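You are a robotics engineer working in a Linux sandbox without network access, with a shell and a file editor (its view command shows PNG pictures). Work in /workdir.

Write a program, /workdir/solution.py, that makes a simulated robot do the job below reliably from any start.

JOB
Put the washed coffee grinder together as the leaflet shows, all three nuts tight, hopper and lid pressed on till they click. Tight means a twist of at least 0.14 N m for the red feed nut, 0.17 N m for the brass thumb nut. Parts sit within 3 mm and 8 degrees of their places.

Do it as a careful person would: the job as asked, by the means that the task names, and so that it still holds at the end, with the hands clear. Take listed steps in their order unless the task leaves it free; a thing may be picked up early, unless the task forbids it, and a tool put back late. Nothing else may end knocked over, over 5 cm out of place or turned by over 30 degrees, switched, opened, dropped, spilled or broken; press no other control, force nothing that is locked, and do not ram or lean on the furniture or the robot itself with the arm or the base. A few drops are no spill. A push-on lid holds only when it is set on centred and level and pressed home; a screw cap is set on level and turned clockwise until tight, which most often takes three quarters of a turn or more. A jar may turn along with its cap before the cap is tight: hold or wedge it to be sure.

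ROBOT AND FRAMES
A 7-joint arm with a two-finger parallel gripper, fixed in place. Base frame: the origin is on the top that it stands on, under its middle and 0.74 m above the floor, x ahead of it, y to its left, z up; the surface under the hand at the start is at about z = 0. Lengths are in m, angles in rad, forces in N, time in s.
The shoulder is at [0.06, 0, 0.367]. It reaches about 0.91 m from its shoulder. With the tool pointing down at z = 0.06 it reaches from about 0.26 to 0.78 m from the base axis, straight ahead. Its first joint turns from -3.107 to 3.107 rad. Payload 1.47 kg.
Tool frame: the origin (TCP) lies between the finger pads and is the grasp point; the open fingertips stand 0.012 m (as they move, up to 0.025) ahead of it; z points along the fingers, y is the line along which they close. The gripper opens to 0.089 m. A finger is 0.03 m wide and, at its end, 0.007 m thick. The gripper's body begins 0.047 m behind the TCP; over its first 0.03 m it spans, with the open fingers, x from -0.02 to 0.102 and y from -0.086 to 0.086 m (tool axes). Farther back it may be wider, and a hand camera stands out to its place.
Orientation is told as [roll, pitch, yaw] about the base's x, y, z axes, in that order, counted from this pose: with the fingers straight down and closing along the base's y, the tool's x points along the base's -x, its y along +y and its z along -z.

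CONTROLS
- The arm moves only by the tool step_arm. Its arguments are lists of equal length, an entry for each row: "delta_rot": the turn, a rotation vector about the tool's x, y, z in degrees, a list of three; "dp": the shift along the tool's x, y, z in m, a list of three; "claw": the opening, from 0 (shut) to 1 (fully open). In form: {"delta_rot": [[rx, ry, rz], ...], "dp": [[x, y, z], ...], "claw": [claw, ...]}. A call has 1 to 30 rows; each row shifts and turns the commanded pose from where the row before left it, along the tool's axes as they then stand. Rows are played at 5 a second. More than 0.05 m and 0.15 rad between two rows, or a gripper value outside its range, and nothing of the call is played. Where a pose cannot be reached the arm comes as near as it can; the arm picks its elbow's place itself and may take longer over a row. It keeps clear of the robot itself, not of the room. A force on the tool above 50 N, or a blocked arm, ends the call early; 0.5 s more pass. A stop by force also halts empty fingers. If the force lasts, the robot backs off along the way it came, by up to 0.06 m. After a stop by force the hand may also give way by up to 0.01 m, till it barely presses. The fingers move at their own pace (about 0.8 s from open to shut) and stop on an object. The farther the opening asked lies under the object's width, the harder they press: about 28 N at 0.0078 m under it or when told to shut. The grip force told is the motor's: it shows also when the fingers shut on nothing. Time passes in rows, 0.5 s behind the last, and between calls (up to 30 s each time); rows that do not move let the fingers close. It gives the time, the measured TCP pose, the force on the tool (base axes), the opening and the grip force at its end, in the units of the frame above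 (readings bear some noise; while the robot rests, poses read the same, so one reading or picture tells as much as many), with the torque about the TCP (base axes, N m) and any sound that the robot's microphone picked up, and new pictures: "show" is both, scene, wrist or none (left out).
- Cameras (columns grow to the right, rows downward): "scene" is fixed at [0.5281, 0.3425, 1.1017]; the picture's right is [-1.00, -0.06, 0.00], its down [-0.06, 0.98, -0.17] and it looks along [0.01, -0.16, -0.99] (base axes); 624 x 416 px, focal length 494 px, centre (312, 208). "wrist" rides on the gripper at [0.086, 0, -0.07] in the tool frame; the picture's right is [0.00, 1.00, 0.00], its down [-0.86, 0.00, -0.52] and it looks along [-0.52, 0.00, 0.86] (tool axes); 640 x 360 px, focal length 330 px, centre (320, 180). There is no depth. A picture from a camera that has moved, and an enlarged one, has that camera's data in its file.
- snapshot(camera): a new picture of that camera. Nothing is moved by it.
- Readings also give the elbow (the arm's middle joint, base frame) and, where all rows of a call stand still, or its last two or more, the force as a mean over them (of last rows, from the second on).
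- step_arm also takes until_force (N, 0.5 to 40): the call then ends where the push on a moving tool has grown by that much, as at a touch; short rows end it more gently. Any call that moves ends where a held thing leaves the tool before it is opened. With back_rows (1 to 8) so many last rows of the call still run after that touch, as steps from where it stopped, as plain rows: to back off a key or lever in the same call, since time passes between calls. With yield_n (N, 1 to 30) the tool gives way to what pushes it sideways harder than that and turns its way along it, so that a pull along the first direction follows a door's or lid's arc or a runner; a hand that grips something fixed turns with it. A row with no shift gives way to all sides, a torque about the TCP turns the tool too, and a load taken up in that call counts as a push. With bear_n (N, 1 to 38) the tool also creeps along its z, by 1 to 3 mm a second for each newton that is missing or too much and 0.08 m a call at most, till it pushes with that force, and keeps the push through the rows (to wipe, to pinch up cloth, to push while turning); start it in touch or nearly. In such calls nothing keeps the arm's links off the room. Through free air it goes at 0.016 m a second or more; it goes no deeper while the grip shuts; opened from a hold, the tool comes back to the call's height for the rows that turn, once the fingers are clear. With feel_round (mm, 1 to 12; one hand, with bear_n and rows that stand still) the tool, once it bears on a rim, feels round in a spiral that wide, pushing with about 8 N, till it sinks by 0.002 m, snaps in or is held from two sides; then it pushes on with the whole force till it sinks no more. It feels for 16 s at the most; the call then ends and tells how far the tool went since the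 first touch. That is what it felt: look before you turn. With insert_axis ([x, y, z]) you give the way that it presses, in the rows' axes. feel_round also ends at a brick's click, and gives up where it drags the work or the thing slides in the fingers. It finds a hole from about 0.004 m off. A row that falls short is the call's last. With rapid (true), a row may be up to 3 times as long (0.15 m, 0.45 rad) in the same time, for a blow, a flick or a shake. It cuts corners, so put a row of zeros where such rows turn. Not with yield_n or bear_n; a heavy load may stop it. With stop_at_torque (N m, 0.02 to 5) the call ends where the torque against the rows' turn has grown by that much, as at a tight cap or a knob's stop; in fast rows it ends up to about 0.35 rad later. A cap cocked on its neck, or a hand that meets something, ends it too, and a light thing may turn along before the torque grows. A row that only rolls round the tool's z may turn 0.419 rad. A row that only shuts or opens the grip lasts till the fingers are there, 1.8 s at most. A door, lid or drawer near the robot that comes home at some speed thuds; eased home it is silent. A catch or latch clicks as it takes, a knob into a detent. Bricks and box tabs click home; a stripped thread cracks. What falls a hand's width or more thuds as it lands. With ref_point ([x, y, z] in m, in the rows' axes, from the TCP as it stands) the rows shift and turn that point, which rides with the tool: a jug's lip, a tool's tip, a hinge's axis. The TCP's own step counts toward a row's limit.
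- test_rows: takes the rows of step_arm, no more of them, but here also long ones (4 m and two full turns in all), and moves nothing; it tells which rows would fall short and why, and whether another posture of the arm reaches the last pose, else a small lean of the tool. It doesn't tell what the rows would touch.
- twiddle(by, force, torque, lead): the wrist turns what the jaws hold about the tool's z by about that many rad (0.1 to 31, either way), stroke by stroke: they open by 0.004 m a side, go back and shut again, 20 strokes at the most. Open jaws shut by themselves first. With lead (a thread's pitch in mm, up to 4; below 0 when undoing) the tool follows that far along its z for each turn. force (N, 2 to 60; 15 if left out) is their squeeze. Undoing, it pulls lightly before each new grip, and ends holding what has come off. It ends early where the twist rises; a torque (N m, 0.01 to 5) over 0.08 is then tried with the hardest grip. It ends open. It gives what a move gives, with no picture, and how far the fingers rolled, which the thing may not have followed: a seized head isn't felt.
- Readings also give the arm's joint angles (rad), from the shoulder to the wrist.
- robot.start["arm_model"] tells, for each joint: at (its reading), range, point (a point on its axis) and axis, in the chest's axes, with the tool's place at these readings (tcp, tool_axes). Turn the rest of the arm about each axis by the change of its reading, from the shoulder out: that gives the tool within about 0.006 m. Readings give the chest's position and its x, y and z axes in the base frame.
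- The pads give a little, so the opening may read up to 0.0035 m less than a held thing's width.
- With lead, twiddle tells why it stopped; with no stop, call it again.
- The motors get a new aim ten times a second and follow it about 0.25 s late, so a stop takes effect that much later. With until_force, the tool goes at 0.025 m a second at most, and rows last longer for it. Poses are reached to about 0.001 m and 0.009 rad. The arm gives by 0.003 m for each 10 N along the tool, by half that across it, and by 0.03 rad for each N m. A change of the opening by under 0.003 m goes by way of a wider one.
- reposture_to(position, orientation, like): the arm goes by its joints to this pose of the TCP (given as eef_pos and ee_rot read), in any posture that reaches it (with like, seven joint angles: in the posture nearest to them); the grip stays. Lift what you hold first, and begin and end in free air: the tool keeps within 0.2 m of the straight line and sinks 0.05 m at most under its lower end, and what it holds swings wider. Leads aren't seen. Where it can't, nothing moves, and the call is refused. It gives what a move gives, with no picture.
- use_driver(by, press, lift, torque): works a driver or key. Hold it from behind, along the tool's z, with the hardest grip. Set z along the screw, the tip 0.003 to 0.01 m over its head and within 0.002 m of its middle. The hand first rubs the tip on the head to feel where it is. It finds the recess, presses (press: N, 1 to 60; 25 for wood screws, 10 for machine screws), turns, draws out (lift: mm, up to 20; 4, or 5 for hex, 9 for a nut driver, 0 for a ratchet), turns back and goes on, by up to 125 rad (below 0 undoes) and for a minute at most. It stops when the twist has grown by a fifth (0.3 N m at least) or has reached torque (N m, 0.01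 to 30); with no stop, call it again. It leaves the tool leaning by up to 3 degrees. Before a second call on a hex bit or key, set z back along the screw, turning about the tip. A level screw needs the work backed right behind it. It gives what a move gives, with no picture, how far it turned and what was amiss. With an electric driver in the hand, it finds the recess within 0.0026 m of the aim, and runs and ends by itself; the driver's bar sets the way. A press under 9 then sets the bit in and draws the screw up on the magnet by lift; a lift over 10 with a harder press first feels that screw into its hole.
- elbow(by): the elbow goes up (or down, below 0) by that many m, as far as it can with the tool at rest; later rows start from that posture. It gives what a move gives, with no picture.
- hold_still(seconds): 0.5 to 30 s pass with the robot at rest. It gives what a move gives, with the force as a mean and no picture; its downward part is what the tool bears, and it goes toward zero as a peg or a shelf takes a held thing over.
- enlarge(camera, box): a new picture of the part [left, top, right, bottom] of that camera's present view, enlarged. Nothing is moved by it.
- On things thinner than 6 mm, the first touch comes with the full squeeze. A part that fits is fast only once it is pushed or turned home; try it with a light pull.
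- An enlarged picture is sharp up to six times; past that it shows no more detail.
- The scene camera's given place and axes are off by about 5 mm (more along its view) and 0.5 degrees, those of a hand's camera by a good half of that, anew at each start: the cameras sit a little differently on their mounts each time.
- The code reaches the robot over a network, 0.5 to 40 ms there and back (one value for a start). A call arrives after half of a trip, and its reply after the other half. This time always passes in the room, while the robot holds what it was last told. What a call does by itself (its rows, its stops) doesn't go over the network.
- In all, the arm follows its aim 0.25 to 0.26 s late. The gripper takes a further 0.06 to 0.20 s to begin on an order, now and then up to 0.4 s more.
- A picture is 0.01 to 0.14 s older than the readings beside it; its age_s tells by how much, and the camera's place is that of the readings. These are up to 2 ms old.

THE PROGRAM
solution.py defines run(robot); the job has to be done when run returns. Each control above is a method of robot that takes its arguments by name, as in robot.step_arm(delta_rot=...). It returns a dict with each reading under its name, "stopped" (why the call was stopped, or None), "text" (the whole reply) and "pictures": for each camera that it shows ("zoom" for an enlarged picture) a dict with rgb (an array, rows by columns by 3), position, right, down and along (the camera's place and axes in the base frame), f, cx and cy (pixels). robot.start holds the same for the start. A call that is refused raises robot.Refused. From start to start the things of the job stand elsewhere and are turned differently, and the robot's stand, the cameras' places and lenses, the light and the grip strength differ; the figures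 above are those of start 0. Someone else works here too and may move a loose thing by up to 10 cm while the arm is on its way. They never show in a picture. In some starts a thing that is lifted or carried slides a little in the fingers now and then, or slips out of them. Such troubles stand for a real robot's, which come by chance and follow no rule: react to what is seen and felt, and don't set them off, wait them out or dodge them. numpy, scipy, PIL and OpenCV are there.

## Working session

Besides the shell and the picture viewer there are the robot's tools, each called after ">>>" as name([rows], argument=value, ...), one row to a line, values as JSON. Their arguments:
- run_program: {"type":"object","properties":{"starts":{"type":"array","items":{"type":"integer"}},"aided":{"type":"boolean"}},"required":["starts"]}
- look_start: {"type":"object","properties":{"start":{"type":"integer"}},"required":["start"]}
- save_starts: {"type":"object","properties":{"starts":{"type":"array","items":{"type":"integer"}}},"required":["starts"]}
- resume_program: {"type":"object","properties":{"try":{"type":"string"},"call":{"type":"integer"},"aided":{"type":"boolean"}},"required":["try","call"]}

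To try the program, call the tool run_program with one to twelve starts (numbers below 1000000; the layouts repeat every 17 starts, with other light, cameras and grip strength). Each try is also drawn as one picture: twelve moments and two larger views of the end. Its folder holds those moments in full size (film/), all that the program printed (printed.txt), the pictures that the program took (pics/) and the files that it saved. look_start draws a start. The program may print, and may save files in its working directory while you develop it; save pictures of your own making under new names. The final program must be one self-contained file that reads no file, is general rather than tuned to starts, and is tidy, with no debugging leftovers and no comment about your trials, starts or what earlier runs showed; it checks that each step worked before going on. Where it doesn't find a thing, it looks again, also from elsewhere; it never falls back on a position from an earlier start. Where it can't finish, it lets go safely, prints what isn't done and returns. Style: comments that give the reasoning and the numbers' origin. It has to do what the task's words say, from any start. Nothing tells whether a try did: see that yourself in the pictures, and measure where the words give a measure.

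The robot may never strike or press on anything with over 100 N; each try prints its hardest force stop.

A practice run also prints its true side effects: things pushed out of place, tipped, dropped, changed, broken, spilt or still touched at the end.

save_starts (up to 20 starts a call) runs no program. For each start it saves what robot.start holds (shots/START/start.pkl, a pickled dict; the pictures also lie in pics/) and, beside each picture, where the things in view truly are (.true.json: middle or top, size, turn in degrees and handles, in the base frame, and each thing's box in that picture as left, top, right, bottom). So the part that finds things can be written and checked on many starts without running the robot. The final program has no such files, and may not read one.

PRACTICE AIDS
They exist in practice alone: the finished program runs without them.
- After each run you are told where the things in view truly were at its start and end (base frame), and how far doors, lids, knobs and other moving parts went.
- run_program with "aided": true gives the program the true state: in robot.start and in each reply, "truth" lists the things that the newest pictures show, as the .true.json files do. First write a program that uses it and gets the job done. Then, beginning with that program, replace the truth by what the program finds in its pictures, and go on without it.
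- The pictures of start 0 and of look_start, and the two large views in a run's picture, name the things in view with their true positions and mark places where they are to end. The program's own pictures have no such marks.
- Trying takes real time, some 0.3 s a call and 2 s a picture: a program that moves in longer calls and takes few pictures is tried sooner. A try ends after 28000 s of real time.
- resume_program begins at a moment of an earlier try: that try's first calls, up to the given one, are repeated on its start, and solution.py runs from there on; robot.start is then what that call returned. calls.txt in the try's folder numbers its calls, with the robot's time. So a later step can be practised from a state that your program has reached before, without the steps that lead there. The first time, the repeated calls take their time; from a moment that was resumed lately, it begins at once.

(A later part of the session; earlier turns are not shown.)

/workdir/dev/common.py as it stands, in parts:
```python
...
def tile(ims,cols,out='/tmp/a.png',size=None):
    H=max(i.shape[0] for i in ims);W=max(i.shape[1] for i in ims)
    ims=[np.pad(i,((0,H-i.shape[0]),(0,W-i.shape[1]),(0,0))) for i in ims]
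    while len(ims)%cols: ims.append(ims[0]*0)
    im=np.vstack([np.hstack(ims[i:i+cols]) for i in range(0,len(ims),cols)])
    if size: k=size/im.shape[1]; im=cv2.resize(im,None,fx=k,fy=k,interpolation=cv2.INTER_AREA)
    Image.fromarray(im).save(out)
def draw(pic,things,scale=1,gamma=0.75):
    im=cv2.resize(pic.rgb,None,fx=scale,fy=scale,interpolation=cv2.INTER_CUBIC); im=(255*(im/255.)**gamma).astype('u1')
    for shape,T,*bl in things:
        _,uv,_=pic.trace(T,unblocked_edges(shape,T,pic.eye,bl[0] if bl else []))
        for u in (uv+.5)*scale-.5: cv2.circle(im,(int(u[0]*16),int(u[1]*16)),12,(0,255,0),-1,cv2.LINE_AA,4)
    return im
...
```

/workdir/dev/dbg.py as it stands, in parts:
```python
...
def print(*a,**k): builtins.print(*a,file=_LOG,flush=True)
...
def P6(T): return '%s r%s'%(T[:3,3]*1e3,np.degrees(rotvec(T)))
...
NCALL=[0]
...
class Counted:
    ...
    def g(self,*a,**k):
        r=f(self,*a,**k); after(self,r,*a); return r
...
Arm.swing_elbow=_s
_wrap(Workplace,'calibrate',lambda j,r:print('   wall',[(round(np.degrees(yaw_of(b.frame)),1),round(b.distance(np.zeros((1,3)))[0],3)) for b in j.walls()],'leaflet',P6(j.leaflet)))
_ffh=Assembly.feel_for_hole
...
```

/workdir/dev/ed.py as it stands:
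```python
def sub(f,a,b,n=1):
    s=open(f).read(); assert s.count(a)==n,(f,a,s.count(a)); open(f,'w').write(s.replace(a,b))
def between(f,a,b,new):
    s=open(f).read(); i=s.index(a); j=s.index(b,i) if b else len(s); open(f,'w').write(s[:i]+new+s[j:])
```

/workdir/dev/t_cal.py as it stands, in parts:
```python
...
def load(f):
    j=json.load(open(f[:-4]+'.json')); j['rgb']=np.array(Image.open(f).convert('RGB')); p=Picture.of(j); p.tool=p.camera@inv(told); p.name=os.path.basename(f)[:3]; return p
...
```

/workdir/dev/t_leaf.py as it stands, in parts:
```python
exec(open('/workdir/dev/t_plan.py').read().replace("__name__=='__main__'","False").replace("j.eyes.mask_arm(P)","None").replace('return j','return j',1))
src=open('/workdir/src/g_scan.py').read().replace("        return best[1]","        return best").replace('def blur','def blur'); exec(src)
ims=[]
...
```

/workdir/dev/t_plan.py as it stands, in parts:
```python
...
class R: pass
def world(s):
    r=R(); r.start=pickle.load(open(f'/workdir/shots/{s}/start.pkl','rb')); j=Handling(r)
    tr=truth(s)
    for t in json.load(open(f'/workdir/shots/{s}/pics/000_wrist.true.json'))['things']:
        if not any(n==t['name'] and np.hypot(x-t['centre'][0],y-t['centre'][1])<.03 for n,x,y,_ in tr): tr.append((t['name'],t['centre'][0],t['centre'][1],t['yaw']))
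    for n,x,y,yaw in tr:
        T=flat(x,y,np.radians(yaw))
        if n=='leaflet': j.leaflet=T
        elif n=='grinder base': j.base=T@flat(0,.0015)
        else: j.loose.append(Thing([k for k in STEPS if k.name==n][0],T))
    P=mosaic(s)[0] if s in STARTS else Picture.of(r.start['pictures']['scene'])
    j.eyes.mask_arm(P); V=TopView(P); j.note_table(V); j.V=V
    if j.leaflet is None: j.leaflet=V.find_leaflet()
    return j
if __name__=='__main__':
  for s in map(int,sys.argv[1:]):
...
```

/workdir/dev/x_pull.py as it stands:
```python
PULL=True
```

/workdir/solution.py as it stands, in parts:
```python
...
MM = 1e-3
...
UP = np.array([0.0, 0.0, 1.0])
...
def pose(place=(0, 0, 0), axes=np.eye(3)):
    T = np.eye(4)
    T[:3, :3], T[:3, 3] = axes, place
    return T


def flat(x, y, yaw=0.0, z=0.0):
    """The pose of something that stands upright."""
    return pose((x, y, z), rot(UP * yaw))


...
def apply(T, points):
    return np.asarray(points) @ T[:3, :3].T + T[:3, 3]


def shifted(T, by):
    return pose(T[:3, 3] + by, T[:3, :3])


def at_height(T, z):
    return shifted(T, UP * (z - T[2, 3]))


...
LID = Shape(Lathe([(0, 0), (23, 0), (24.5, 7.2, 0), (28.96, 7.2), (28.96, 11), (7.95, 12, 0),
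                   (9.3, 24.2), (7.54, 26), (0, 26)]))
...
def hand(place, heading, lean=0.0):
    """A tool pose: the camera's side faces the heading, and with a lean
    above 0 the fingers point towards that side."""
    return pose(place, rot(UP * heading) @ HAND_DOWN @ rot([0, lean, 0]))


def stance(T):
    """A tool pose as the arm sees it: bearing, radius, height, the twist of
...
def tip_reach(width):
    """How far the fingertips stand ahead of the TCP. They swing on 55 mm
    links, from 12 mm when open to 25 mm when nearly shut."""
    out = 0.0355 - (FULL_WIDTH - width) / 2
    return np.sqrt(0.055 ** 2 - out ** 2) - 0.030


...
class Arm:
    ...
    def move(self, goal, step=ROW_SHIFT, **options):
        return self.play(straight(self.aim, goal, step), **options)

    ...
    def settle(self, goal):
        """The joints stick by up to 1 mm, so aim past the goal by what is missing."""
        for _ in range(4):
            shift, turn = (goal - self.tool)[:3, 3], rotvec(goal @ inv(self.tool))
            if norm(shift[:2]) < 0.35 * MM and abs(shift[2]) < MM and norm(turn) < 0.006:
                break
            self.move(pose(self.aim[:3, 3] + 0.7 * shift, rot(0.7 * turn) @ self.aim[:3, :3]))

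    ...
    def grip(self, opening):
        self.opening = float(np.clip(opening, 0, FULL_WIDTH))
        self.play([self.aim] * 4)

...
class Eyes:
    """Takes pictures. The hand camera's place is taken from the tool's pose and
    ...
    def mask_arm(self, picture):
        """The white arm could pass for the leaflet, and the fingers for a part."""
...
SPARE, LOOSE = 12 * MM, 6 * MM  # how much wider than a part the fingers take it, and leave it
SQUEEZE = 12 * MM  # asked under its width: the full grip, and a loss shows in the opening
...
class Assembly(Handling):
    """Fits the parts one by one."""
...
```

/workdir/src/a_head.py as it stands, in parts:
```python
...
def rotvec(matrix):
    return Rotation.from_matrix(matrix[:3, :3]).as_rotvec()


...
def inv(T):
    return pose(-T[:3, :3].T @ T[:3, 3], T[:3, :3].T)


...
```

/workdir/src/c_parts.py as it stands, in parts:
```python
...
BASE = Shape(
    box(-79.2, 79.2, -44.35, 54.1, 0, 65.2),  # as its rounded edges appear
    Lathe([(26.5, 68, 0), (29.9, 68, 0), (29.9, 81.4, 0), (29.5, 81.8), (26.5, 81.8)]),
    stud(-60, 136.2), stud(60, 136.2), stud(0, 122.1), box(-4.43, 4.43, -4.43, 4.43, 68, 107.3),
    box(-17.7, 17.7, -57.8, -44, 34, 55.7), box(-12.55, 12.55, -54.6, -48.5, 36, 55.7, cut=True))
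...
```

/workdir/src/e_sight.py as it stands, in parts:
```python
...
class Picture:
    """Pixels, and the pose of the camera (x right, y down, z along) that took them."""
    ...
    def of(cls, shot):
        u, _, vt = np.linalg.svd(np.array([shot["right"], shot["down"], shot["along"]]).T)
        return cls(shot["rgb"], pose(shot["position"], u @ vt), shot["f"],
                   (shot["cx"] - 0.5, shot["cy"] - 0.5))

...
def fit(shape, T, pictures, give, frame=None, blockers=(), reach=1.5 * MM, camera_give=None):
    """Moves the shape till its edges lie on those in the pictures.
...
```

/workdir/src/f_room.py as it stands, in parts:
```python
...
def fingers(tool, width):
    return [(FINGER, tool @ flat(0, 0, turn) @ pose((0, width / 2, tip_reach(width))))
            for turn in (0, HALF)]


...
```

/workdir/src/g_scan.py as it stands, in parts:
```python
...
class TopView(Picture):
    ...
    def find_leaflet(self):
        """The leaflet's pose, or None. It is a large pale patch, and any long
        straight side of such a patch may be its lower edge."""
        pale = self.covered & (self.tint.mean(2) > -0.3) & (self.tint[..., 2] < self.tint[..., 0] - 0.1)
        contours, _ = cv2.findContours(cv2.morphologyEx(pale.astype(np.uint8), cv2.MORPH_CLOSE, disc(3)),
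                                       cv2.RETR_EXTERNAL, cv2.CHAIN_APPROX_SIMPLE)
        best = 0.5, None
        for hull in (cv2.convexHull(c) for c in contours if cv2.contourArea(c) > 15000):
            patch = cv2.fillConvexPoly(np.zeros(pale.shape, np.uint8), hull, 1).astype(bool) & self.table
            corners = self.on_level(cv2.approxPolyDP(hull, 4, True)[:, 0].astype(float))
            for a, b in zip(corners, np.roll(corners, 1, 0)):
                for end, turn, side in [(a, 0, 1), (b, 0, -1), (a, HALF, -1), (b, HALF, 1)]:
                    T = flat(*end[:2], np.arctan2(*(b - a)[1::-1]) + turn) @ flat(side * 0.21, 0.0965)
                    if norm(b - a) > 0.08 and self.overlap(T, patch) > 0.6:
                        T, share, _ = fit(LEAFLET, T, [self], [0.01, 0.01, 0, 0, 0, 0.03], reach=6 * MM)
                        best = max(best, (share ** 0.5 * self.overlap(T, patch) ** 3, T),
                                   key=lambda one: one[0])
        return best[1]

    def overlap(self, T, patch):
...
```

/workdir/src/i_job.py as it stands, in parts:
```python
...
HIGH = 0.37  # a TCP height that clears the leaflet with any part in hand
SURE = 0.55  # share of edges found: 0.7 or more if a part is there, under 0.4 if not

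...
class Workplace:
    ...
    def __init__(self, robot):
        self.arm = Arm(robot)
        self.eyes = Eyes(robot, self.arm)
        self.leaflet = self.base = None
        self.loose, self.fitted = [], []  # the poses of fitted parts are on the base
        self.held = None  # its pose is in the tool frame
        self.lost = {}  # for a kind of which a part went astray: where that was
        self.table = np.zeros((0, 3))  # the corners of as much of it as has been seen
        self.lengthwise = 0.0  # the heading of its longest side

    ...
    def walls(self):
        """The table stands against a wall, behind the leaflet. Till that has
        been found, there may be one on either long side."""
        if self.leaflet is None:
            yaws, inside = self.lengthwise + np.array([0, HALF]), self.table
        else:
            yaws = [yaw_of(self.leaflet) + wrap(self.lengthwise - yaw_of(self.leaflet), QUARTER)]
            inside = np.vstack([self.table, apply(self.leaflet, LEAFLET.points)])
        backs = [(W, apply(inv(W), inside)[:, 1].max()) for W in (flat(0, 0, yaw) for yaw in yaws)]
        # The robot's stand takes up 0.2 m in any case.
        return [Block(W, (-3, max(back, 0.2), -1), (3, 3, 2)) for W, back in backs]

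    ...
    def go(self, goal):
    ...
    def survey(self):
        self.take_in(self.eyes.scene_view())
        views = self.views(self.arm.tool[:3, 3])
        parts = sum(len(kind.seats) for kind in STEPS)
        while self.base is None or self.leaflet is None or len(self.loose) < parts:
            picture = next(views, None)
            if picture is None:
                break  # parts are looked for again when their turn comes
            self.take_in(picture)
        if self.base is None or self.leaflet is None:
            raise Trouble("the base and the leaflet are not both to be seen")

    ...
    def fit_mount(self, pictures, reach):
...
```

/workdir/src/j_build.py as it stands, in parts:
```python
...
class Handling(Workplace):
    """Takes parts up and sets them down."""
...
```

```bash
cd /workdir && export OMP_NUM_THREADS=1 && python3 - <<'E'
exec(open('/workdir/dev/ed.py').read())
f='src/g_scan.py'
sub(f,'''        """The leaflet's pose, or None. It is a large pale patch, and any long
        straight side of such a patch may be its lower edge."""''','''        """A score from 0 to 1 and the leaflet's pose. It is a large pale patch,
        and any long straight side of such a patch may be its lower edge."""''')
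sub(f,"best = 0.5, None","best = 0.0, None")
sub(f,"        return best[1]\n","        return best\n")
f='src/i_job.py'
sub(f,'''        if self.leaflet is None:
            self.leaflet = view.find_leaflet()
''','''        if self.leaflet_score < PLAIN:
            score, T = view.find_leaflet()
            if score > self.leaflet_score:
                self.leaflet_score, self.leaflet = score, T
''')
sub(f,'''        self.leaflet = self.base = None
''','''        self.leaflet = self.base = None
        self.leaflet_score = 0.5  # the least that counts as a find
''')
sub(f,'''while self.base is None or self.leaflet is None or len''','''while self.base is None or self.leaflet_score < PLAIN or len''')
sub(f,'''SURE = 0.55''','''PLAIN = 0.65  # the leaflet scores less only where little of it shows
SURE = 0.55''')
sub('dev/t_plan.py',"    if j.leaflet is None: j.leaflet=V.find_leaflet()","    if j.leaflet is None: j.leaflet=V.find_leaflet()[1] if s!=12 else flat(.319,-.532,2.304)")
sub('dev/t_plan.py',"j.eyes.mask_arm(P); V","V")
sub('dev/dbg.py',"'leaflet',P6(j.leaflet)","'leaflet %.2f'%j.leaflet_score,P6(j.leaflet)")
open('dev/dbg.py','a').write('''_ma=Eyes.mask_arm
def _m(self,p):
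    _ma(self,p); im=p.rgb.copy(); im[p.hidden>0,1]//=2; cv2.imwrite('mask%03d.jpg'%NCALL[0],cv2.resize(im,None,fx=.4,fy=.4,interpolation=cv2.INTER_AREA)[...,::-1])
Eyes.mask_arm=_m
''')
open('dev/x_pull.py','w').write('''_lv=Assembly.leave
def _leave(j):
    if j.fitted and j.fitted[-1].kind.shape is LID and not j.held:
        a=j.arm; lid=j.fitted[-1]; g=lid.kind.grips[0]
        T=hand(apply(j.base@lid.pose,(0,0,g.tips+1*MM+tip_reach(g.width))),stance(j.base)[0])
        a.opening=g.width+SPARE; j.go(shifted(T,.03*UP)); a.settle(shifted(T,.03*UP)); a.move(T,.005); a.settle(T); a.grip(g.width-SQUEEZE); z=a.tool[2,3]
        a.heard=''; ok=a.move(at_height(a.aim,z+.006),.0005,until_force=3); print('   PULL free=%s dz %.1f'%(ok,(a.tool[2,3]-z)*1e3),a.heard)
        a.move(at_height(a.aim,z)); a.grip(g.width+SPARE); a.move(shifted(a.aim,.04*UP),.02)
    _lv(j)
Assembly.leave=_leave
''')
E
(python3 dev/t_plan.py 0 1 2 3 4 5 6 7 8 > /tmp/p1 2>&1 & python3 dev/t_plan.py 9 10 11 12 13 14 15 16 >/tmp/p2 2>&1; wait); cat /tmp/p1 /tmp/p2 | grep "FAIL\|Error\|^6\|^12" | cut -c1-250; dev/build.sh src/*.py dev/dbg.py dev/x_pull.py; python3 -m pyflakes solution.py 2>&1 | head
```

```text
6 [(90.0, 0.272)] 18s nut(r0.80 lean 0.4 tw -0.1), carrier(r0.77 lean 0.3 tw -0.1), plate(r0.76 lean 0.3 tw -0.1), nut(r0.20 lean -0.2 tw -0.1)
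12 [(134.5, 0.292)] 22s FAIL brass thumb nut(r0.23), ring(r0.14 lean -0.5 tw 1.0), lid(r0.20 lean -0.2 tw -0.9)
2238 solution.py
python3.13: No module named pyflakes
```

>>> run_program(starts=[29,25,23,0])

```text
start 29: the program ran to its end; ended at 64 s after 43 calls; force stops 0; side effects: none; picture: runs/023_start29/film.png
truly, at the start (base frame, m): grinder base middle [0.375, -0.121, 0.068], turned -48.0 degrees; grounds sweeper middle [0.268, -0.224, 0.01], turned 68.0 degrees; cone burr middle [0.666, -0.356, 0.009], turned -37.0 degrees; spacer sleeve middle [0.439, -0.01, 0.01], turned 106.0 degrees; spacer sleeve middle [0.413, 0.035, 0.01], turned 153.0 degrees; burr carrier middle [0.593, -0.178, 0.017], turned -10.0 degrees; ring burr middle [0.716, -0.255, 0.011], turned -166.0 degrees; throat plate middle [0.521, -0.311, 0.011], turned 117.0 degrees; orange scale ring middle [0.171, -0.078, 0.007], turned -157.0 degrees; grounds chute middle [0.363, 0.101, 0.016], turned -15.0 degrees; red feed nut middle [0.5, -0.115, 0.01], turned -63.0 degrees; brass thumb nut middle [0.312, 0.132, 0.008], turned 47.0 degrees; brass thumb nut middle [0.285, -0.038, 0.008], turned -45.0 degrees; bean hopper middle [0.313, 0.034, 0.034], turned 167.0 degrees; grinder lid middle [0.169, 0.167, 0.013], turned 157.0 degrees; leaflet middle [0.321, -0.528, 0.133], turned 132.0 degrees
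truly, at the end (base frame, m): grinder base middle [0.375, -0.121, 0.068], turned -48.0 degrees; grounds sweeper middle [0.268, -0.224, 0.01], turned 68.0 degrees; cone burr middle [0.666, -0.356, 0.009], turned -37.0 degrees; spacer sleeve middle [0.439, -0.01, 0.01], turned 106.0 degrees; spacer sleeve middle [0.413, 0.035, 0.01], turned 153.0 degrees; burr carrier middle [0.593, -0.178, 0.017], turned -10.0 degrees; ring burr middle [0.716, -0.255, 0.011], turned -166.0 degrees; throat plate middle [0.521, -0.311, 0.011], turned 117.0 degrees; orange scale ring middle [0.171, -0.078, 0.007], turned -157.0 degrees; grounds chute middle [0.363, 0.101, 0.016], turned -15.0 degrees; red feed nut middle [0.5, -0.115, 0.01], turned -63.0 degrees; brass thumb nut middle [0.312, 0.132, 0.008], turned 47.0 degrees; brass thumb nut middle [0.285, -0.038, 0.008], turned -45.0 degrees; bean hopper middle [0.313, 0.034, 0.034], turned 167.0 degrees; grinder lid middle [0.169, 0.167, 0.013], turned 157.0 degrees

start 25: the program ran to its end; ended at 2695 s after 2037 calls; force stops 0; side effects: none; picture: runs/023_start25/film.png
truly, at the start (base frame, m): grinder base middle [0.399, -0.184, 0.068], turned 103.0 degrees; grounds sweeper middle [0.744, -0.197, 0.01], turned -47.0 degrees; cone burr middle [0.519, -0.4, 0.009], turned 155.0 degrees; spacer sleeve middle [0.304, 0.184, 0.01], turned -50.0 degrees; spacer sleeve middle [0.245, -0.053, 0.01], turned -43.0 degrees; burr carrier middle [0.625, -0.132, 0.017], turned -150.0 degrees; ring burr middle [0.812, -0.271, 0.011], turned 178.0 degrees; throat plate middle [0.574, -0.321, 0.011], turned -42.0 degrees; orange scale ring middle [0.352, 0.082, 0.007], turned 29.0 degrees; grounds chute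 middle [0.335, -0.006, 0.016], turned -105.0 degrees; red feed nut middle [0.673, -0.224, 0.01], turned -165.0 degrees; brass thumb nut middle [0.17, 0.281, 0.008], turned -37.0 degrees; brass thumb nut middle [0.548, -0.048, 0.008], turned 177.0 degrees; bean hopper middle [0.262, 0.148, 0.034], turned 38.0 degrees; grinder lid middle [0.463, 0.004, 0.013], turned 178.0 degrees; leaflet middle [0.417, -0.515, 0.133], turned 138.0 degrees
truly, at the end (base frame, m): grinder base middle [0.399, -0.184, 0.068], turned 103.0 degrees; spacer sleeve middle [0.384, -0.126, 0.08], turned -103.0 degrees; burr carrier middle [0.398, -0.185, 0.099], turned 103.0 degrees; throat plate middle [0.398, -0.185, 0.127], turned -77.0 degrees; orange scale ring middle [0.398, -0.185, 0.129], turned -18.0 degrees; grounds chute middle [0.463, -0.169, 0.054], turned 103.0 degrees; brass thumb nut middle [0.384, -0.126, 0.13], turned 119.0 degrees; brass thumb nut middle [0.411, -0.243, 0.13], turned 79.0 degrees; bean hopper middle [0.398, -0.185, 0.163], turned 9.0 degrees; grinder lid middle [0.398, -0.185, 0.203], turned 146.0 degrees

start 23: the program ran to its end; ended at 1397 s after 765 calls; force stops 0; side effects: none; picture: runs/023_start23/film.png
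truly, at the start (base frame, m): grinder base middle [0.147, -0.396, 0.068], turned 88.0 degrees; grounds sweeper middle [0.343, -0.48, 0.01], turned 78.0 degrees; cone burr middle [0.067, -0.519, 0.009], turned 143.0 degrees; spacer sleeve middle [0.107, -0.222, 0.01], turned 171.0 degrees; spacer sleeve middle [0.242, -0.487, 0.01], turned 36.0 degrees; burr carrier middle [0.243, -0.743, 0.017], turned 99.0 degrees; ring burr middle [0.284, -0.603, 0.011], turned 66.0 degrees; throat plate middle [0.142, -0.76, 0.011], turned -105.0 degrees; orange scale ring middle [0.025, -0.367, 0.007], turned -158.0 degrees; grounds chute middle [0.35, -0.357, 0.016], turned -107.0 degrees; red feed nut middle [0.343, -0.746, 0.01], turned 14.0 degrees; brass thumb nut middle [0.373, -0.248, 0.008], turned -124.0 degrees; brass thumb nut middle [0.258, 0.052, 0.008], turned 159.0 degrees; bean hopper middle [0.33, -0.031, 0.034], turned 42.0 degrees; grinder lid middle [0.18, -0.228, 0.013], turned -51.0 degrees
truly, at the end (base frame, m): grinder base middle [0.147, -0.396, 0.068], turned 88.0 degrees; burr carrier middle [0.146, -0.396, 0.099], turned 88.0 degrees; throat plate middle [0.145, -0.396, 0.127], turned -92.0 degrees; orange scale ring middle [0.145, -0.396, 0.129], turned -39.0 degrees; grounds chute middle [0.212, -0.398, 0.054], turned 88.0 degrees; brass thumb nut middle [0.143, -0.456, 0.13], turned 172.0 degrees; brass thumb nut middle [0.148, -0.336, 0.13], turned 31.0 degrees; bean hopper middle [0.145, -0.396, 0.162], turned -26.0 degrees; grinder lid middle [0.145, -0.397, 0.203], turned -68.0 degrees

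start 0: the program ran to its end; ended at 1447 s after 802 calls; force stops 0; side effects: none; picture: runs/023_start0/film.png
truly, at the start (base frame, m): grinder base middle [0.371, 0.076, 0.068], turned 91.0 degrees; grounds sweeper middle [0.544, 0.2, 0.01], turned 5.0 degrees; cone burr middle [0.615, 0.178, 0.009], turned -43.0 degrees; spacer sleeve middle [0.458, 0.223, 0.01], turned -65.0 degrees; spacer sleeve middle [0.366, 0.218, 0.01], turned -15.0 degrees; burr carrier middle [0.507, 0.041, 0.017], turned 107.0 degrees; ring burr middle [0.842, 0.0, 0.011], turned 112.0 degrees; throat plate middle [0.681, 0.007, 0.011], turned 109.0 degrees; orange scale ring middle [0.444, -0.115, 0.007], turned -146.0 degrees; grounds chute middle [0.409, -0.041, 0.016], turned 111.0 degrees; red feed nut middle [0.691, 0.17, 0.01], turned 111.0 degrees; brass thumb nut middle [0.219, 0.128, 0.008], turned -148.0 degrees; brass thumb nut middle [0.204, -0.045, 0.008], turned 1.0 degrees; bean hopper middle [0.203, 0.299, 0.034], turned -81.0 degrees; grinder lid middle [0.294, 0.217, 0.013], turned -6.0 degrees; leaflet middle [0.733, -0.214, 0.133], turned -176.0 degrees
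truly, at the end (base frame, m): grinder base middle [0.371, 0.076, 0.068], turned 90.0 degrees; burr carrier middle [0.37, 0.076, 0.099], turned -90.0 degrees; throat plate middle [0.37, 0.075, 0.127], turned 90.0 degrees; orange scale ring middle [0.37, 0.076, 0.129], turned -130.0 degrees; grounds chute middle [0.436, 0.076, 0.054], turned 90.0 degrees; brass thumb nut middle [0.37, 0.016, 0.13], turned -122.0 degrees; brass thumb nut middle [0.369, 0.136, 0.13], turned 84.0 degrees; bean hopper middle [0.37, 0.075, 0.162], turned -125.0 degrees; grinder lid middle [0.37, 0.076, 0.203], turned -51.0 degrees
```

```bash
cd /workdir && cat > dev/lg.sh <<'E'
#!/bin/bash
# condensed log
grep -v "fit_mount\|hardest press\|stops so far\|^   fit[0-9]\|^   lowered\|^   over\|^   put on\|^fitted\|^   picked\|^   tight\|fingers rolled" $1/log.txt | awk '/in hand True/{split($0,a,/[][]/); n=split(a[2],v," "); m=0; for(i=1;i<=n;i++){x=v[i]<0?-v[i]:v[i]; if(x>m)m=x}; if(m<0.8)next} {print}' | cut -c1-${2:-170}
E
chmod +x dev/lg.sh; for s in 29 23 0; do echo == $s; dev/lg.sh runs/023_start$s; done
```

```text
== 29
   survey t4 wall 29 #11 p [ 333.3 -145.1  369.7] err [0. 0. 0.] w 88.9 F [-0.2  0.8  0. ] tw -0.0 lean 0.0 q7 0.0
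   base [ 381.88 -132.13   -0.  ] r[ -0.    -0.   -48.37] parts 14
   swung to 0.25: 0.22 room 193 err [-0.03 -0.26  0.24]
stopped: the views of the base do not agree
not done: grounds chute, grounds sweeper, cone burr, red feed nut, spacer sleeve, spacer sleeve, burr carrier, ring burr, throat plate, brass thumb nut, brass thumb nut, 
== 23
   survey t4 wall 26 #10 p [ 239.5 -252.8  369.9] err [0. 0. 0.] w 88.7 F [ 0.3 -0.3  0. ] tw 0.0 lean 0.0 q7 0.0
   base [ 144.34 -386.8     0.  ] r[ 0.   -0.   88.59] parts 14
   swung to 0.25: 0.14 room 191 err [ 0.1 -0.1  0.2]
   calibrated t58 wall 73 #42 p [ 147.3 -396.1  166.5] err [0.  0.  0.2] w 88.7 F [-0.6 -0.8  0.3] tw 2.3 lean -0.0 q7 -2.3
   base [ 145.5  -395.85   -0.  ] r[-0.    0.   88.27] mount [ 0.38 -0.97 -6.29] r[-0.06  0.15 -0.44] [-1.16  9.05  0.  ]
   wall [(90.5, 0.286)] leaflet 0.91 [-135.07 -610.94   -0.  ] r[ 0.   -0.   90.68]
grounds chute: it is no longer where it was
   recover t66 wall 82 #48 p [ 348.7 -355.9  135.8] err [-0.1 -0.2 -1. ] w 40.3 F [-1.1 -0.6 -0.7] tw 0.6 lean 0.0 q7 -0.6
   spiral True 9 (-0.9,-0.9,104.5|1,4,2|0.04) (-0.9,-0.8,104.4|1,3,3|0.01) (-0.8,-0.8,104.3|1,3,2|-0.01) (-0.8,-0.7,104.3|0,3,2|-0.02) (-0.1,-0.6,104.3|-1,3,2|0.04) (0.6,
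   base now [ 145.51 -395.81    0.  ] r[-0.    0.   88.28]
   swung to 0.00: -0.02 room 198 err [-0.24 -0.31 -0.24]
   spiral True 3 (0.8,0.1,118.7|-0,0,0|-0.05) (-0.0,0.7,117.5|-0,-0,0|-0.02) (-0.1,0.7,117.6|0,-0,0|0.01)
   base now [ 145.45 -395.87    0.  ] r[-0.    0.   88.35]
   swung to 0.00: -0.12 room 202 err [0.   0.   0.23]
   spiral False 61 (-0.9,0.4,124.5|3,0,1|-0.01) (-0.9,0.3,124.5|4,0,-1|-0.02) (-0.9,0.2,124.5|3,0,-1|-0.02) (-0.5,0.1,124.3|3,0,-1|-0.01) (-0.8,-0.1,125.1|0,-0,-1|0.03) (
burr carrier: it sticks 45 mm short of its place
   recover t628 wall 977 #399 p [ 145.6 -398.4  154.8] err [ 2.62 -0.38  0.  ] w 56.7 F [-2.3 -0.6 -0.4] tw -0.2 lean 0.3 q7 0.7
   swung to 0.75: 0.68 room 203 err [0.22 0.12 0.3 ]
   set down tilt 0 t649 wall 1013 #411 p [-103.3 -259.   121.9] err [ 2.4  1.6 -0.7] w 69.7 F [ 0.  -0.2 -0.9] tw 0.8 lean 0.3 q7 -1.9
   spiral True 5 (-0.8,0.8,127.7|5,-1,6|-0.02) (-0.7,0.8,127.6|5,-0,6|0.01) (-0.5,0.8,127.4|4,0,5|-0.05) (-0.4,0.7,125.9|0,-0,-1|0.00) (-0.4,0.7,126.0|0,0,-2|0.00)
   spiral True 3 (-0.5,0.5,110.1|1,1,4|0.04) (0.9,0.0,108.6|-1,-1,-1|0.03) (0.9,0.0,108.6|-1,-1,-2|0.10)
   base now [ 145.52 -395.97    0.  ] r[-0.   0.  88.4]
   swung to 0.75: 0.69 room 208 err [-0.19  0.3   0.12]
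   swung to 0.00: -0.05 room 205 err [-0.4 -0.2  0.1]
   in hand True moved [-0.98  0.13  0.85] r[ 0.07 -0.64 -0.  ]
bean hopper: it is no longer where it was
   recover t1266 wall 1915 #662 p [325.3 -26.8 152.1] err [ 0.1 -0.2  0. ] w 68.3 F [ 0.2 -0.4  0.2] tw 0.1 lean -0.0 q7 -0.3
   swung to 0.75: 0.74 room 221 err [ 0.1  0.5 -0.1]
   swung to 0.50: 0.44 room 233 err [0.12 0.14 0.32]
     > t1327.3 z 189.9 w 55.6 stopped in row 7: touch {'heard': 'snap'}
     > t1380.0 z 240.7 w 0.3 stopped in row 29: touch {'heard': 'snap'}
   pressed t1381 wall 2016 #752 p [ 145.7 -396.8  265.6] err [ 0.18 -0.83  0.21] w 0.3 F [ 0.4 -0.6 -0.5] tw 0.0 lean 0.0 q7 0.0
   PULL free=False dz 0.0 
the grinder is assembled
== 0
   survey t4 wall 23 #10 p [365.  -52.7 369.6] err [0. 0. 0.] w 89.0 F [-0.8  0.3  0.9] tw -0.0 lean -0.0 q7 0.0
   base [374.82  79.97  -0.  ] r[ 0.   -0.   90.48] parts 14
   calibrated t56 wall 69 #40 p [369.   75.6 165. ] err [-0.76  0.08  0.  ] w 89.0 F [ 0.8 -0.8  0.1] tw 2.3 lean 0.0 q7 -2.2
   base [369.65  75.52  -0.  ] r[ 0.    0.   90.47] mount [ 0.82 -2.85  2.79] r[-0.43  0.02  0.19] [5.18 4.46 0.  ]
   wall [(-179.8, 0.374)] leaflet 0.84 [ 728.43 -212.88   -0.  ] r[   0.      0.   -175.86]
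   set down tilt 0 t94 wall 112 #62 p [ 319.4 -152.3  119.4] err [ 0.73 -0.58  0.2 ] w 48.5 F [-0.6  0.3 -1.3] tw -0.0 lean -0.1 q7 0.0
   swung to 0.25: -0.40 room 130 err [ 0.03 -0.48 -0.2 ]
   spiral True 53 (-0.3,-0.3,101.7|0,0,-1|0.03) (-0.2,-0.3,102.5|0,-0,-1|0.02) (-0.2,-0.3,102.3|0,-0,-0|0.02) (-0.4,-0.6,101.7|-0,2,-1|-0.02) (-0.4,-0.5,101.7|-0,2,-1|-0.
   swung to 0.25: 0.26 room 267 err [0. 0. 0.]
   base now [369.76  75.57  -0.  ] r[ 0.    0.   90.39]
   swung to 0.00: 0.01 room 244 err [-0.1   0.03  0.26]
   spiral True 6 (-60.9,-0.7,135.3|0,2,5|-0.02) (-60.7,-0.7,135.2|1,2,5|-0.01) (-60.6,-0.7,134.7|1,2,5|0.01) (-60.5,-0.7,134.6|1,2,4|-0.05) (-60.5,-0.6,134.5|1,1,3|-0.01)
   base now [369.88  75.49  -0.  ] r[ 0.    0.   90.42]
     > t652.6 z 38.3 w 57.4  {'out of reach, approached as far as the arm can': 'row 1 (row 1: the arm is stretched; short by 0.004 m and 0.0 rad)'}
     > t696.8 z 156.9 w 30.4 stopped in row 4: the held thing left the tool; the commanded pose is now the measured one {'heard': 'thud'}
throat plate: it has slipped out of the fingers
   recover t697 wall 1010 #434 p [671.1  14.2 156.9] err [0. 0. 0.] w 30.4 F [0.1 1.2 0.6] tw 0.0 lean 0.0 q7 -0.1
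   spiral True 11 (0.9,0.0,118.2|-0,4,7|-0.04) (1.0,0.0,118.2|-1,3,6|0.03) (0.9,0.0,118.2|3,3,6|-0.08) (0.9,0.0,118.2|-1,2,6|0.19) (1.0,0.1,118.2|-3,2,6|0.19) (0.9,0.0,11
   swung to 0.25: 0.26 room 267 err [0.24 0.01 0.06]
   base now [369.89  75.4   -0.  ] r[ 0.    0.   90.46]
   swung to -0.25: -0.21 room 156 err [-0.12  0.17  0.18]
   swung to -0.25: -0.18 room 194 err [ 0.15 -0.2   0.2 ]
   spiral False 61 (-0.1,-0.1,132.2|-1,1,-0|0.01) (-0.1,-0.5,133.1|-1,1,-0|-0.03) (-0.2,-0.4,132.8|-0,2,-0|0.00) (-0.2,-0.4,132.8|-0,2,-1|0.03) (0.1,-1.0,132.9|-2,2,0|0.0
   base now [369.69  75.49  -0.  ] r[ 0.    0.   90.52]
     > t1376.0 z 219.6 w 45.6 stopped in row 30: touch {'heard': 'snap'}
   pressed t1377 wall 2069 #745 p [368.5  74.3 245.4] err [-1.19 -1.19  0.4 ] w 45.6 F [-0.1 -0.4 -0.4] tw 0.0 lean 0.0 q7 0.1
     > t1426.7 z 240.8 w 0.0 stopped in row 7: touch {'heard': 'snap'}
   pressed t1428 wall 2116 #786 p [369.1  76.1 265.1] err [-0.59  0.61 -0.44] w 0.0 F [ 0.8 -0.7 -0.3] tw -0.0 lean 0.0 q7 0.1
     > t1438.7 z 229.9 w 18.8  {'heard': 'pop, pop'}
   PULL free=True dz 5.4 
     > t1441.9 z 229.9 w 18.8  {'heard': 'snap'}
the grinder is assembled
```

```bash
cd /workdir && dev/lg.sh runs/023_start25 150 | head -70; grep -h "spiral" runs/023_start23/log.txt | cut -c1-900 | sed -n '1p;3p'
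```

```text
   survey t4 wall 27 #11 p [ 244.4 -249.5  369.9] err [0. 0. 0.] w 88.6 F [ 0.3 -0.7  0.8] tw -0.0 lean 0.0 q7 -0.0
   base [ 404.78 -171.86   -0.  ] r[  0.    -0.   102.96] parts 14
   calibrated t58 wall 74 #41 p [ 398.6 -183.2  166.6] err [0.  0.  0.2] w 88.6 F [-1.5 -0.4  0.4] tw 2.3 lean -0.0 q7 -2.3
   base [ 397.87 -184.37    0.  ] r[  0.     0.   103.32] mount [ 0.17  1.26 -0.28] r[ 0.04  0.33 -0.15] [ 6.91 12.5  -0.  ]
   wall [(134.8, 0.225)] leaflet 0.96 [ 413.44 -515.75    0.  ] r[  0.     0.   137.39]
   set down tilt 0 t98 wall 124 #65 p [364.3 -24.7 135.6] err [ 3.15  1.12 -0.4 ] w 39.4 F [-0.7 -0.2  0.4] tw 1.5 lean 0.0 q7 -1.6
   swung to -0.50: -0.45 room 158 err [0.25 0.02 0.3 ]
grounds sweeper: the fingers no longer hold it
   recover t166 wall 195 #116 p [ 745.6 -198.2  128.7] err [ 1.76 -0.85  1.72] w 8.6 F [0.8 0.1 0.2] tw -0.0 lean 0.0 q7 -0.0
     > t166.2 z 128.9 w 8.6 stopped in row 1: the held thing left the tool; the commanded pose is now the measured one 
grounds sweeper: it has slipped out of the fingers
   recover t166 wall 196 #117 p [ 745.8 -197.7  128.9] err [0. 0. 0.] w 8.6 F [ 0.1  0.6 -0.7] tw -0.0 lean 0.0 q7 -0.0
grounds sweeper: it cannot go on from this grip
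   recover t204 wall 236 #147 p [ 747.  -196.9  127.4] err [-0.56 -0.14 -0.95] w 20.8 F [-1.7 -0.1 -0.6] tw -0.0 lean 0.1 q7 -0.0
   set down tilt 0 t219 wall 258 #155 p [ 607.1 -244.3  127.1] err [ 0.8 -0.1 -0.8] w 32.7 F [0.4 0.6 0.2] tw -0.0 lean 0.1 q7 -0.1
     > t281.5 z 195.0 w 18.7 stopped in row 7: the held thing left the tool; the commanded pose is now the measured one {'heard': 'thud'}
cone burr: it has slipped out of the fingers
   recover t282 wall 351 #206 p [ 492.5 -329.5  195. ] err [0. 0. 0.] w 18.7 F [1.3 0.9 1.1] tw 0.7 lean 0.0 q7 -0.8
     > t323.6 z 194.4 w 18.8 stopped in row 8: the held thing left the tool; the commanded pose is now the measured one {'heard': 'thud'}
cone burr: it has slipped out of the fingers
   recover t324 wall 405 #237 p [ 462.2 -253.3  194.4] err [0. 0. 0.] w 18.8 F [-1.   0.2  0. ] tw -1.0 lean 0.0 q7 0.9
   swung to 0.50: 0.48 room 128 err [-0.4 -0.2  0. ]
   in hand True moved [-1.09 -0.04  1.14] r[ 0.04 -0.09 -0.01]
   spiral True 7 (-59.9,0.2,134.5|1,1,5|0.03) (-59.8,0.2,134.4|2,1,5|-0.01) (-59.7,0.0,134.3|3,2,6|-0.02) (-59.6,0.0,134.2|4,2,6|-0.01) (-59.6,-0.2,13
   spiral False 61 (-58.9,0.5,114.1|1,1,3|-0.01) (-58.9,0.4,114.5|1,0,-0|-0.03) (-58.8,0.2,114.2|2,1,0|0.00) (-58.9,0.1,114.1|3,1,1|-0.03) (-58.8,0.1,
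spacer sleeve: it sticks 47 mm short of its place
   recover t698 wall 981 #432 p [ 410.7 -241.2  148.2] err [1.1  0.28 0.2 ] w 17.8 F [ 0.   1.  -0.9] tw -0.5 lean -0.2 q7 0.3
   set down tilt 0 t715 wall 1007 #441 p [ 462.5 -342.4  124.6] err [ 1.91 -0.6   0.1 ] w 29.7 F [0.3 0.2 0. ] tw 0.0 lean -0.2 q7 -0.1
spacer sleeve: the fingers did not close on it
   recover t776 wall 1079 #489 p [306.2 183.3 122.1] err [ 2.66 -1.08  0.1 ] w 29.3 F [ 0.4 -0.3  0.4] tw 0.1 lean 0.0 q7 -0.2
   swung to 0.00: 0.02 room 113 err [-0.1  0.  -0.2]
   swung to 0.50: 0.05 room 193 err [0. 0. 0.]
   swung to 0.00: -0.12 room 215 err [ 0.11  0.02 -0.2 ]
   swung to 0.50: 0.38 room 214 err [ 0.15 -0.22 -0.4 ]
   spiral True 6 (59.8,-0.3,117.3|-1,-3,1|0.00) (59.8,-0.3,117.3|-0,-3,1|-0.03) (59.8,-0.3,117.1|-0,-3,1|-0.03) (59.8,-0.3,117.0|-0,-3,0|0.02) (60.0,-
   base now [ 397.86 -184.66    0.  ] r[  0.     0.   103.28]
     > t889.1 z 119.5 w 45.1 stopped in row 5: the held thing left the tool; the commanded pose is now the measured one 
burr carrier: it has slipped out of the fingers
   recover t889 wall 1232 #579 p [ 624.1 -131.   119.5] err [0. 0. 0.] w 45.1 F [-1.   0.5  0.6] tw 0.8 lean 0.0 q7 -0.7
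   spiral False 61 (-0.0,-0.1,84.7|3,0,5|0.02) (-0.0,-0.1,84.7|3,-0,5|0.04) (-0.0,-0.1,84.7|3,2,6|0.05) (0.1,-0.1,84.7|1,2,6|0.25) (0.1,-0.1,84.7|2,2,
   swung to 0.25: 0.25 room 158 err [-0.5  -0.09 -0.21]
   base now [ 397.65 -184.92   -0.  ] r[  0.    0.  103.2]
   spiral True 7 (-0.2,0.1,118.8|2,2,5|-0.04) (-0.3,-0.0,118.8|2,2,5|0.01) (-0.2,0.0,118.8|3,0,5|-0.14) (-0.2,0.1,118.8|3,0,5|0.12) (-0.3,-0.1,118.8|2
   base now [ 397.94 -184.99   -0.  ] r[  0.     0.   103.25]
     > t1601.8 z 216.2 w 44.1 stopped in row 12: the held thing left the tool; the commanded pose is now the measured one {'heard': 'thud'}
bean hopper: it has slipped out of the fingers
   recover t1602 wall 2229 #916 p [401.3 -53.3 216.2] err [0. 0. 0.] w 44.1 F [-0.5  0.1  0. ] tw -0.1 lean -0.0 q7 0.0
bean hopper: the bean hopper is nowhere to be seen
   recover t1699 wall 2363 #1029 p [225.4 283.  360.5] err [0.1 0.1 0. ] w 44.1 F [-0.4  0.4  0.7] tw -0.0 lean 0.3 q7 -0.1
   swung to 0.25: 0.12 room 201 err [ 0.4 -0.1 -0.5]
   swung to -0.75: -0.78 room 262 err [0.1 0.4 0. ]
bean hopper: the bean hopper is nowhere to be seen
   recover t1824 wall 2517 #1160 p [ 520.3 -480.3  362.4] err [ 0.   0.  -0.1] w 44.1 F [ 1.  -1.1 -0.5] tw -0.0 lean 0.3 q7 -0.3
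   swung to -0.25: -0.26 room 167 err [0.  0.  0.2]
   swung to -0.75: -0.76 room 261 err [-0.1  0.1 -0.3]
bean hopper: the bean hopper is nowhere to be seen
   recover t1944 wall 2662 #1290 p [ 523.4 -480.3  362.5] err [-0.28 -0.87  0.28] w 44.1 F [ 0.5 -0.2 -0.2] tw -0.0 lean 0.3 q7 -0.3
   swung to -0.25: -0.26 room 168 err [ 0.32  0.13 -0.22]
   swung to -0.75: -0.76 room 262 err [ 0.2 -0.2  0.4]
bean hopper: the bean hopper is nowhere to be seen
   recover t2062 wall 2807 #1420 p [ 522.6 -480.6  362.8] err [0.  0.2 0.1] w 44.1 F [ 0.5  0.3 -0.2] tw 0.0 lean 0.3 q7 -0.3
   swung to -0.25: -0.26 room 167 err [0.2 0.3 0.3]
   swung to -0.75: -0.76 room 261 err [-0.3  0.1 -0.4]
bean hopper: the bean hopper is nowhere to be seen
   recover t2180 wall 2952 #1550 p [ 523.  -482.4  362.2] err [0.1 0.2 0. ] w 44.1 F [-0.5  0.  -0.7] tw 0.0 lean 0.3 q7 -0.3
   swung to -0.25: -0.24 room 166 err [ 0.  -0.1  0.5]
   swung to 0.25: 0.22 room 201 err [-0.11 -0.42  0.4 ]
   swung to -0.75: -0.76 room 262 err [-0.4  0.  -0.4]
bean hopper: the bean hopper is nowhere to be seen
   recover t2298 wall 3097 #1682 p [ 528.2 -479.   363.8] err [0.1 0.2 0.2] w 44.1 F [ 0.6 -0.1 -1.4] tw -0.0 lean 0.3 q7 -0.3
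   spiral True 9 (-0.9,-0.9,104.5|1,4,2|0.04) (-0.9,-0.8,104.4|1,3,3|0.01) (-0.8,-0.8,104.3|1,3,2|-0.01) (-0.8,-0.7,104.3|0,3,2|-0.02) (-0.1,-0.6,104.3|-1,3,2|0.04) (0.6,-0.7,104.4|-0,2,0|-0.03) (0.4,-0.5,104.1|-0,2,2|0.00) (0.3,-0.3,103.1|-0,0,-1|0.02) (0.3,-0.3,103.3|0,-1,-1|0.00)
   spiral False 61 (-0.9,0.4,124.5|3,0,1|-0.01) (-0.9,0.3,124.5|4,0,-1|-0.02) (-0.9,0.2,124.5|3,0,-1|-0.02) (-0.5,0.1,124.3|3,0,-1|-0.01) (-0.8,-0.1,125.1|0,-0,-1|0.03) (-0.4,0.7,124.9|-0,-1,-1|-0.07) (-0.3,0.7,124.8|-1,-1,-1|-0.06) (-0.5,0.9,124.1|1,-1,-1|0.02) (-0.5,0.5,124.2|3,-1,-1|0.08) (-0.5,0.5,124.2|3,-1,-1|0.10) (-0.5,0.8,124.2|3,-0,-1|-0.03) (-0.6,0.2,124.4|3,2,-1|-0.11) (-0.6,0.3,124.4|2,2,-2|-0.12) (-0.3,-0.2,125.2|0,3,-2|-0.15) (0.0,-0.7,125.1|-1,2,-1|0.09) (-0.2,0.0,125.6|-0,1,-1|0.05) (-0.0,0.4,125.1|-0,-1,-1|0.08) (0.2,0.7,124.9|-1,-2,-1|0.15) (0.5,0.6,124.8|-1,-4,-1|-0.26) (0.8,0.6,125.3|-1,-4,-2|-0.24) (0.6,0.6,124.9|1,-3,-1|-0.23) (-0.5,0.4,125.5|1,-0,-2|-0.05) (-0.5,-0.1,125.7|3,0,-1|0.05) (-0.7,0.2,125.7|3,1,-1|0.29) (-0.7,0.2,125.7|3,3,-0|0.38) (-0.6,0.0,125.7|1,4,-2|0.20) (-0.8,-0.6,125.6|1,3,-2|0.08) (-0.6,-0.5,125.9|-1,4,-2|-0.11) (-0.5,0.1,126.2|-0,4,-1|-0.28) (
```

```bash
cd /workdir && dev/lg.sh runs/023_start25 150 | tail -n +71 | grep -v swung; grep -n "^   fit" runs/023_start29/log.txt | cut -c1-150; cat runs/023_start29/calls.txt | tail -32 | tr '\n' ';'; ls runs/023_start29/pics | grep png | tr '\n' ' '; grep -n -B8 -A6 "did not close" runs/023_start25/log.txt | cut -c1-160
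```

```text
bean hopper: the hand did not get there: it fell short
   recover t2383 wall 3189 #1762 p [ 209.3 -265.   366.5] err [0. 0. 0.] w 44.1 F [0.6 0.2 0.4] tw -0.0 lean 0.3 q7 0.2
bean hopper: the bean hopper is nowhere to be seen
   recover t2499 wall 3333 #1894 p [ 524.  -479.   356.6] err [0.1 0.1 0. ] w 44.1 F [-1.1 -0.4 -0.1] tw -0.0 lean 0.3 q7 -0.3
   set down tilt 0 t2588 wall 3413 #1952 p [340.9 170.6 143.5] err [-0.34 -0.43 -0.1 ] w 68.5 F [ 0.1 -0.4  0.5] tw 2.2 lean 1.2 q7 -2.9
     > t2623.5 z 190.1 w 55.7 stopped in row 8: touch {'heard': 'snap'}
     > t2675.9 z 239.8 w 0.0 stopped in row 8: touch {'heard': 'snap, pop'}
   pressed t2677 wall 3492 #2021 p [ 399.9 -184.4  265.8] err [1.96 0.59 0.72] w 0.0 F [-0.5 -0.7  0.9] tw -0.0 lean -0.0 q7 0.0
   PULL free=False dz 1.2 
the grinder is assembled
3:   fit1 fit_base share 0.88 delta [-0.07  0.07 -0.  ] r[-0.   -0.    0.01] 
4:   fit2 fit_base share 0.48 delta [-2.99  3.1  -0.  ] r[-0.    0.    0.84] 
12 15.9 s test_rows;13 17.8 s step_arm;14 18.9 s hold_still;15 18.9 s snapshot;16 22.2 s step_arm;17 23.2 s hold_still;18 23.2 s enlarge;19 25.0 s reposture_to;20 29.9 s step_arm;21 30.9 s hold_still;22 31.0 s enlarge;23 37.8 s step_arm;24 39.1 s step_arm;25 40.1 s hold_still;26 40.2 s enlarge;27 40.5 s test_rows;28 42.3 s step_arm;29 43.3 s hold_still;30 43.3 s enlarge;31 43.6 s test_rows;32 47.2 s step_arm;33 48.3 s hold_still;34 48.3 s enlarge;35 48.7 s test_rows;36 52.5 s step_arm;37 53.5 s hold_still;38 53.6 s enlarge;39 54.0 s test_rows;40 57.6 s step_arm;41 58.6 s hold_still;42 58.6 s enlarge;43 64.0 s step_arm;000_scene.png 000_wrist.png 003_scene.png 004_zoom.png 005_zoom.png 006_zoom.png 007_zoom.png 008_zoom.png 009_zoom.png 010_zoom.png 011_zoom.png 016_wrist.png 020_zoom.png 025_zoom.png 030_zoom.png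 035_zoom.png 039_zoom.png 044_zoom.png 049_zoom.png 128-   in hand True moved [-0.01 -0.01  0.11] r[ 0.01  0.44 -0.  ]
129-   over t744 [-60.3   -0.56 137.58] r[  -0.12   -0.1  -104.58] F [-0.7 -0.6 -0.9]
130-   lowered t752 [-60.52  -0.79  71.18] r[  -0.32   -0.09 -104.58] F [ 2.  -2.7 -0.1]
131-   fit60 see_on_seat share 0.86 delta [0.33 0.08 1.34] r[0.2  0.44 0.  ] 
132-   put on t756 wall 1061 #475 p [ 410.7 -241.1  178. ] err [ 0.03  0.6  -0.2 ] w 23.6 F [ 0.7 -0.5 -0.1] tw -0.1 lean -0.0 q7 0.1
133-fitted: spacer sleeve
134-   fit61 measure share 0.91 delta [ 0.05 -0.12  0.  ] r[-0.  0.  0.] 
135-   fit62 measure share 0.93 delta [0.05 0.04 0.  ] r[-0.  0. -0.] 
136:spacer sleeve: the fingers did not close on it
137-   recover t776 wall 1079 #489 p [306.2 183.3 122.1] err [ 2.66 -1.08  0.1 ] w 29.3 F [ 0.4 -0.3  0.4] tw 0.1 lean 0.0 q7 -0.2
138-   swung to 0.00: 0.02 room 113 err [-0.1  0.  -0.2]
139-   swung to 0.50: 0.05 room 193 err [0. 0. 0.]
140-   fit63 examine share 0.95 delta [ 0.17  0.13 -0.34] r[-0.26 -0.16 -3.19] tilt 0
141-   swung to 0.00: -0.12 room 215 err [ 0.11  0.02 -0.2 ]
142-   fit64 measure share 0.91 delta [-0.16  0.13  0.  ] r[-0.  0. -0.] 
```

```bash
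cd /workdir && export OMP_NUM_THREADS=1 && cat runs/023_start29/pics/020_zoom.json | head -c 600; echo; cat >> dev/common.py <<'E'
def shot(path):
    d=json.load(open(path+'.json')); d['rgb']=np.array(Image.open(path+'.png').convert('RGB')); return Picture.of(d)
E
cat > /tmp/t.py <<'E'
exec(open('/workdir/dev/t_plan.py').read().replace("__name__=='__main__'","False"))
st=pickle.load(open('shots/0/start.pkl','rb')); r=R(); r.start=st; j=Handling(r)
P=shot('runs/023_start29/pics/016_wrist')
print(j.eyes.told)
pics=[shot('runs/023_start29/pics/%03d_zoom'%k) for k in (20,25,30,35,39,44,49)]
j.base=flat(.375,-.121,np.radians(-48))@flat(0,.0015)
T,sh,_=fit(BASE,j.base,[P],[.005,.005,0,0,0,.05],reach=.005); print(T[:3,3],sh); j.base=T
ims=[draw(P,[(BASE,T)])]; use=[]
for k,p in enumerate(pics):
    p.tool=p.camera@inv(j.eyes.told); p.camera=p.tool@j.eyes.mount; p.in_front=fingers(p.tool,.089); use.append(p)
    sh=j.fit_mount(use,5*MM if k<3 else 2.5*MM); D=inv(j.eyes.told)@j.eyes.mount; print(k,round(sh,2),j.base[:3,3]*1e3,D[:3,3]*1e3,np.degrees(rotvec(D)))
print(j.fit_mount(use,1.5*MM))
tile(ims+[draw(p,[(BASE,j.base,p.in_front)]) for p in use],3,size=1800)
E
python3 /tmp/t.py
```

```text
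{"position": [0.4109, -0.1355, 0.2874], "right": [-0.3594, -0.9332, -0.001], "down": [-0.915, 0.3522, 0.1968], "along": [-0.1832, 0.0716, -0.9805], "f": 449.1, "cx": 302.8, "cy": 167.2, "age_s": 0.047}
[[-0.    -0.856 -0.518  0.086]
 [ 1.    -0.    -0.001 -0.   ]
 [ 0.001 -0.518  0.856 -0.071]
 [ 0.     0.     0.     1.   ]]
[ 0.374 -0.122  0.   ] 0.8934517203107658
0 0.95 [ 373.587 -121.466    0.   ] [ 0.499 -0.897 -0.862] [-0.308 -0.102 -0.025]
1 0.7 [ 375.329 -122.256    0.   ] [ 0.654 -2.541 -1.221] [-0.248 -0.117  0.253]
2 0.63 [ 376.522 -122.241    0.   ] [-0.273 -1.811 -1.592] [0.258 0.003 0.961]
3 0.46 [ 376.753 -122.554    0.   ] [ 0.601 -3.038 -1.464] [ 0.025 -0.158  0.806]
4 0.46 [ 376.823 -122.712    0.   ] [ 0.934 -3.184 -1.471] [-0.005 -0.222  0.937]
5 0.45 [ 376.764 -122.62     0.   ] [ 1.351 -3.074 -1.481] [ 0.015 -0.339  1.018]
6 0.42 [ 376.789 -122.498    0.   ] [ 1.519 -2.101 -1.873] [ 0.257 -0.413  0.892]
0.3789404553415061
```

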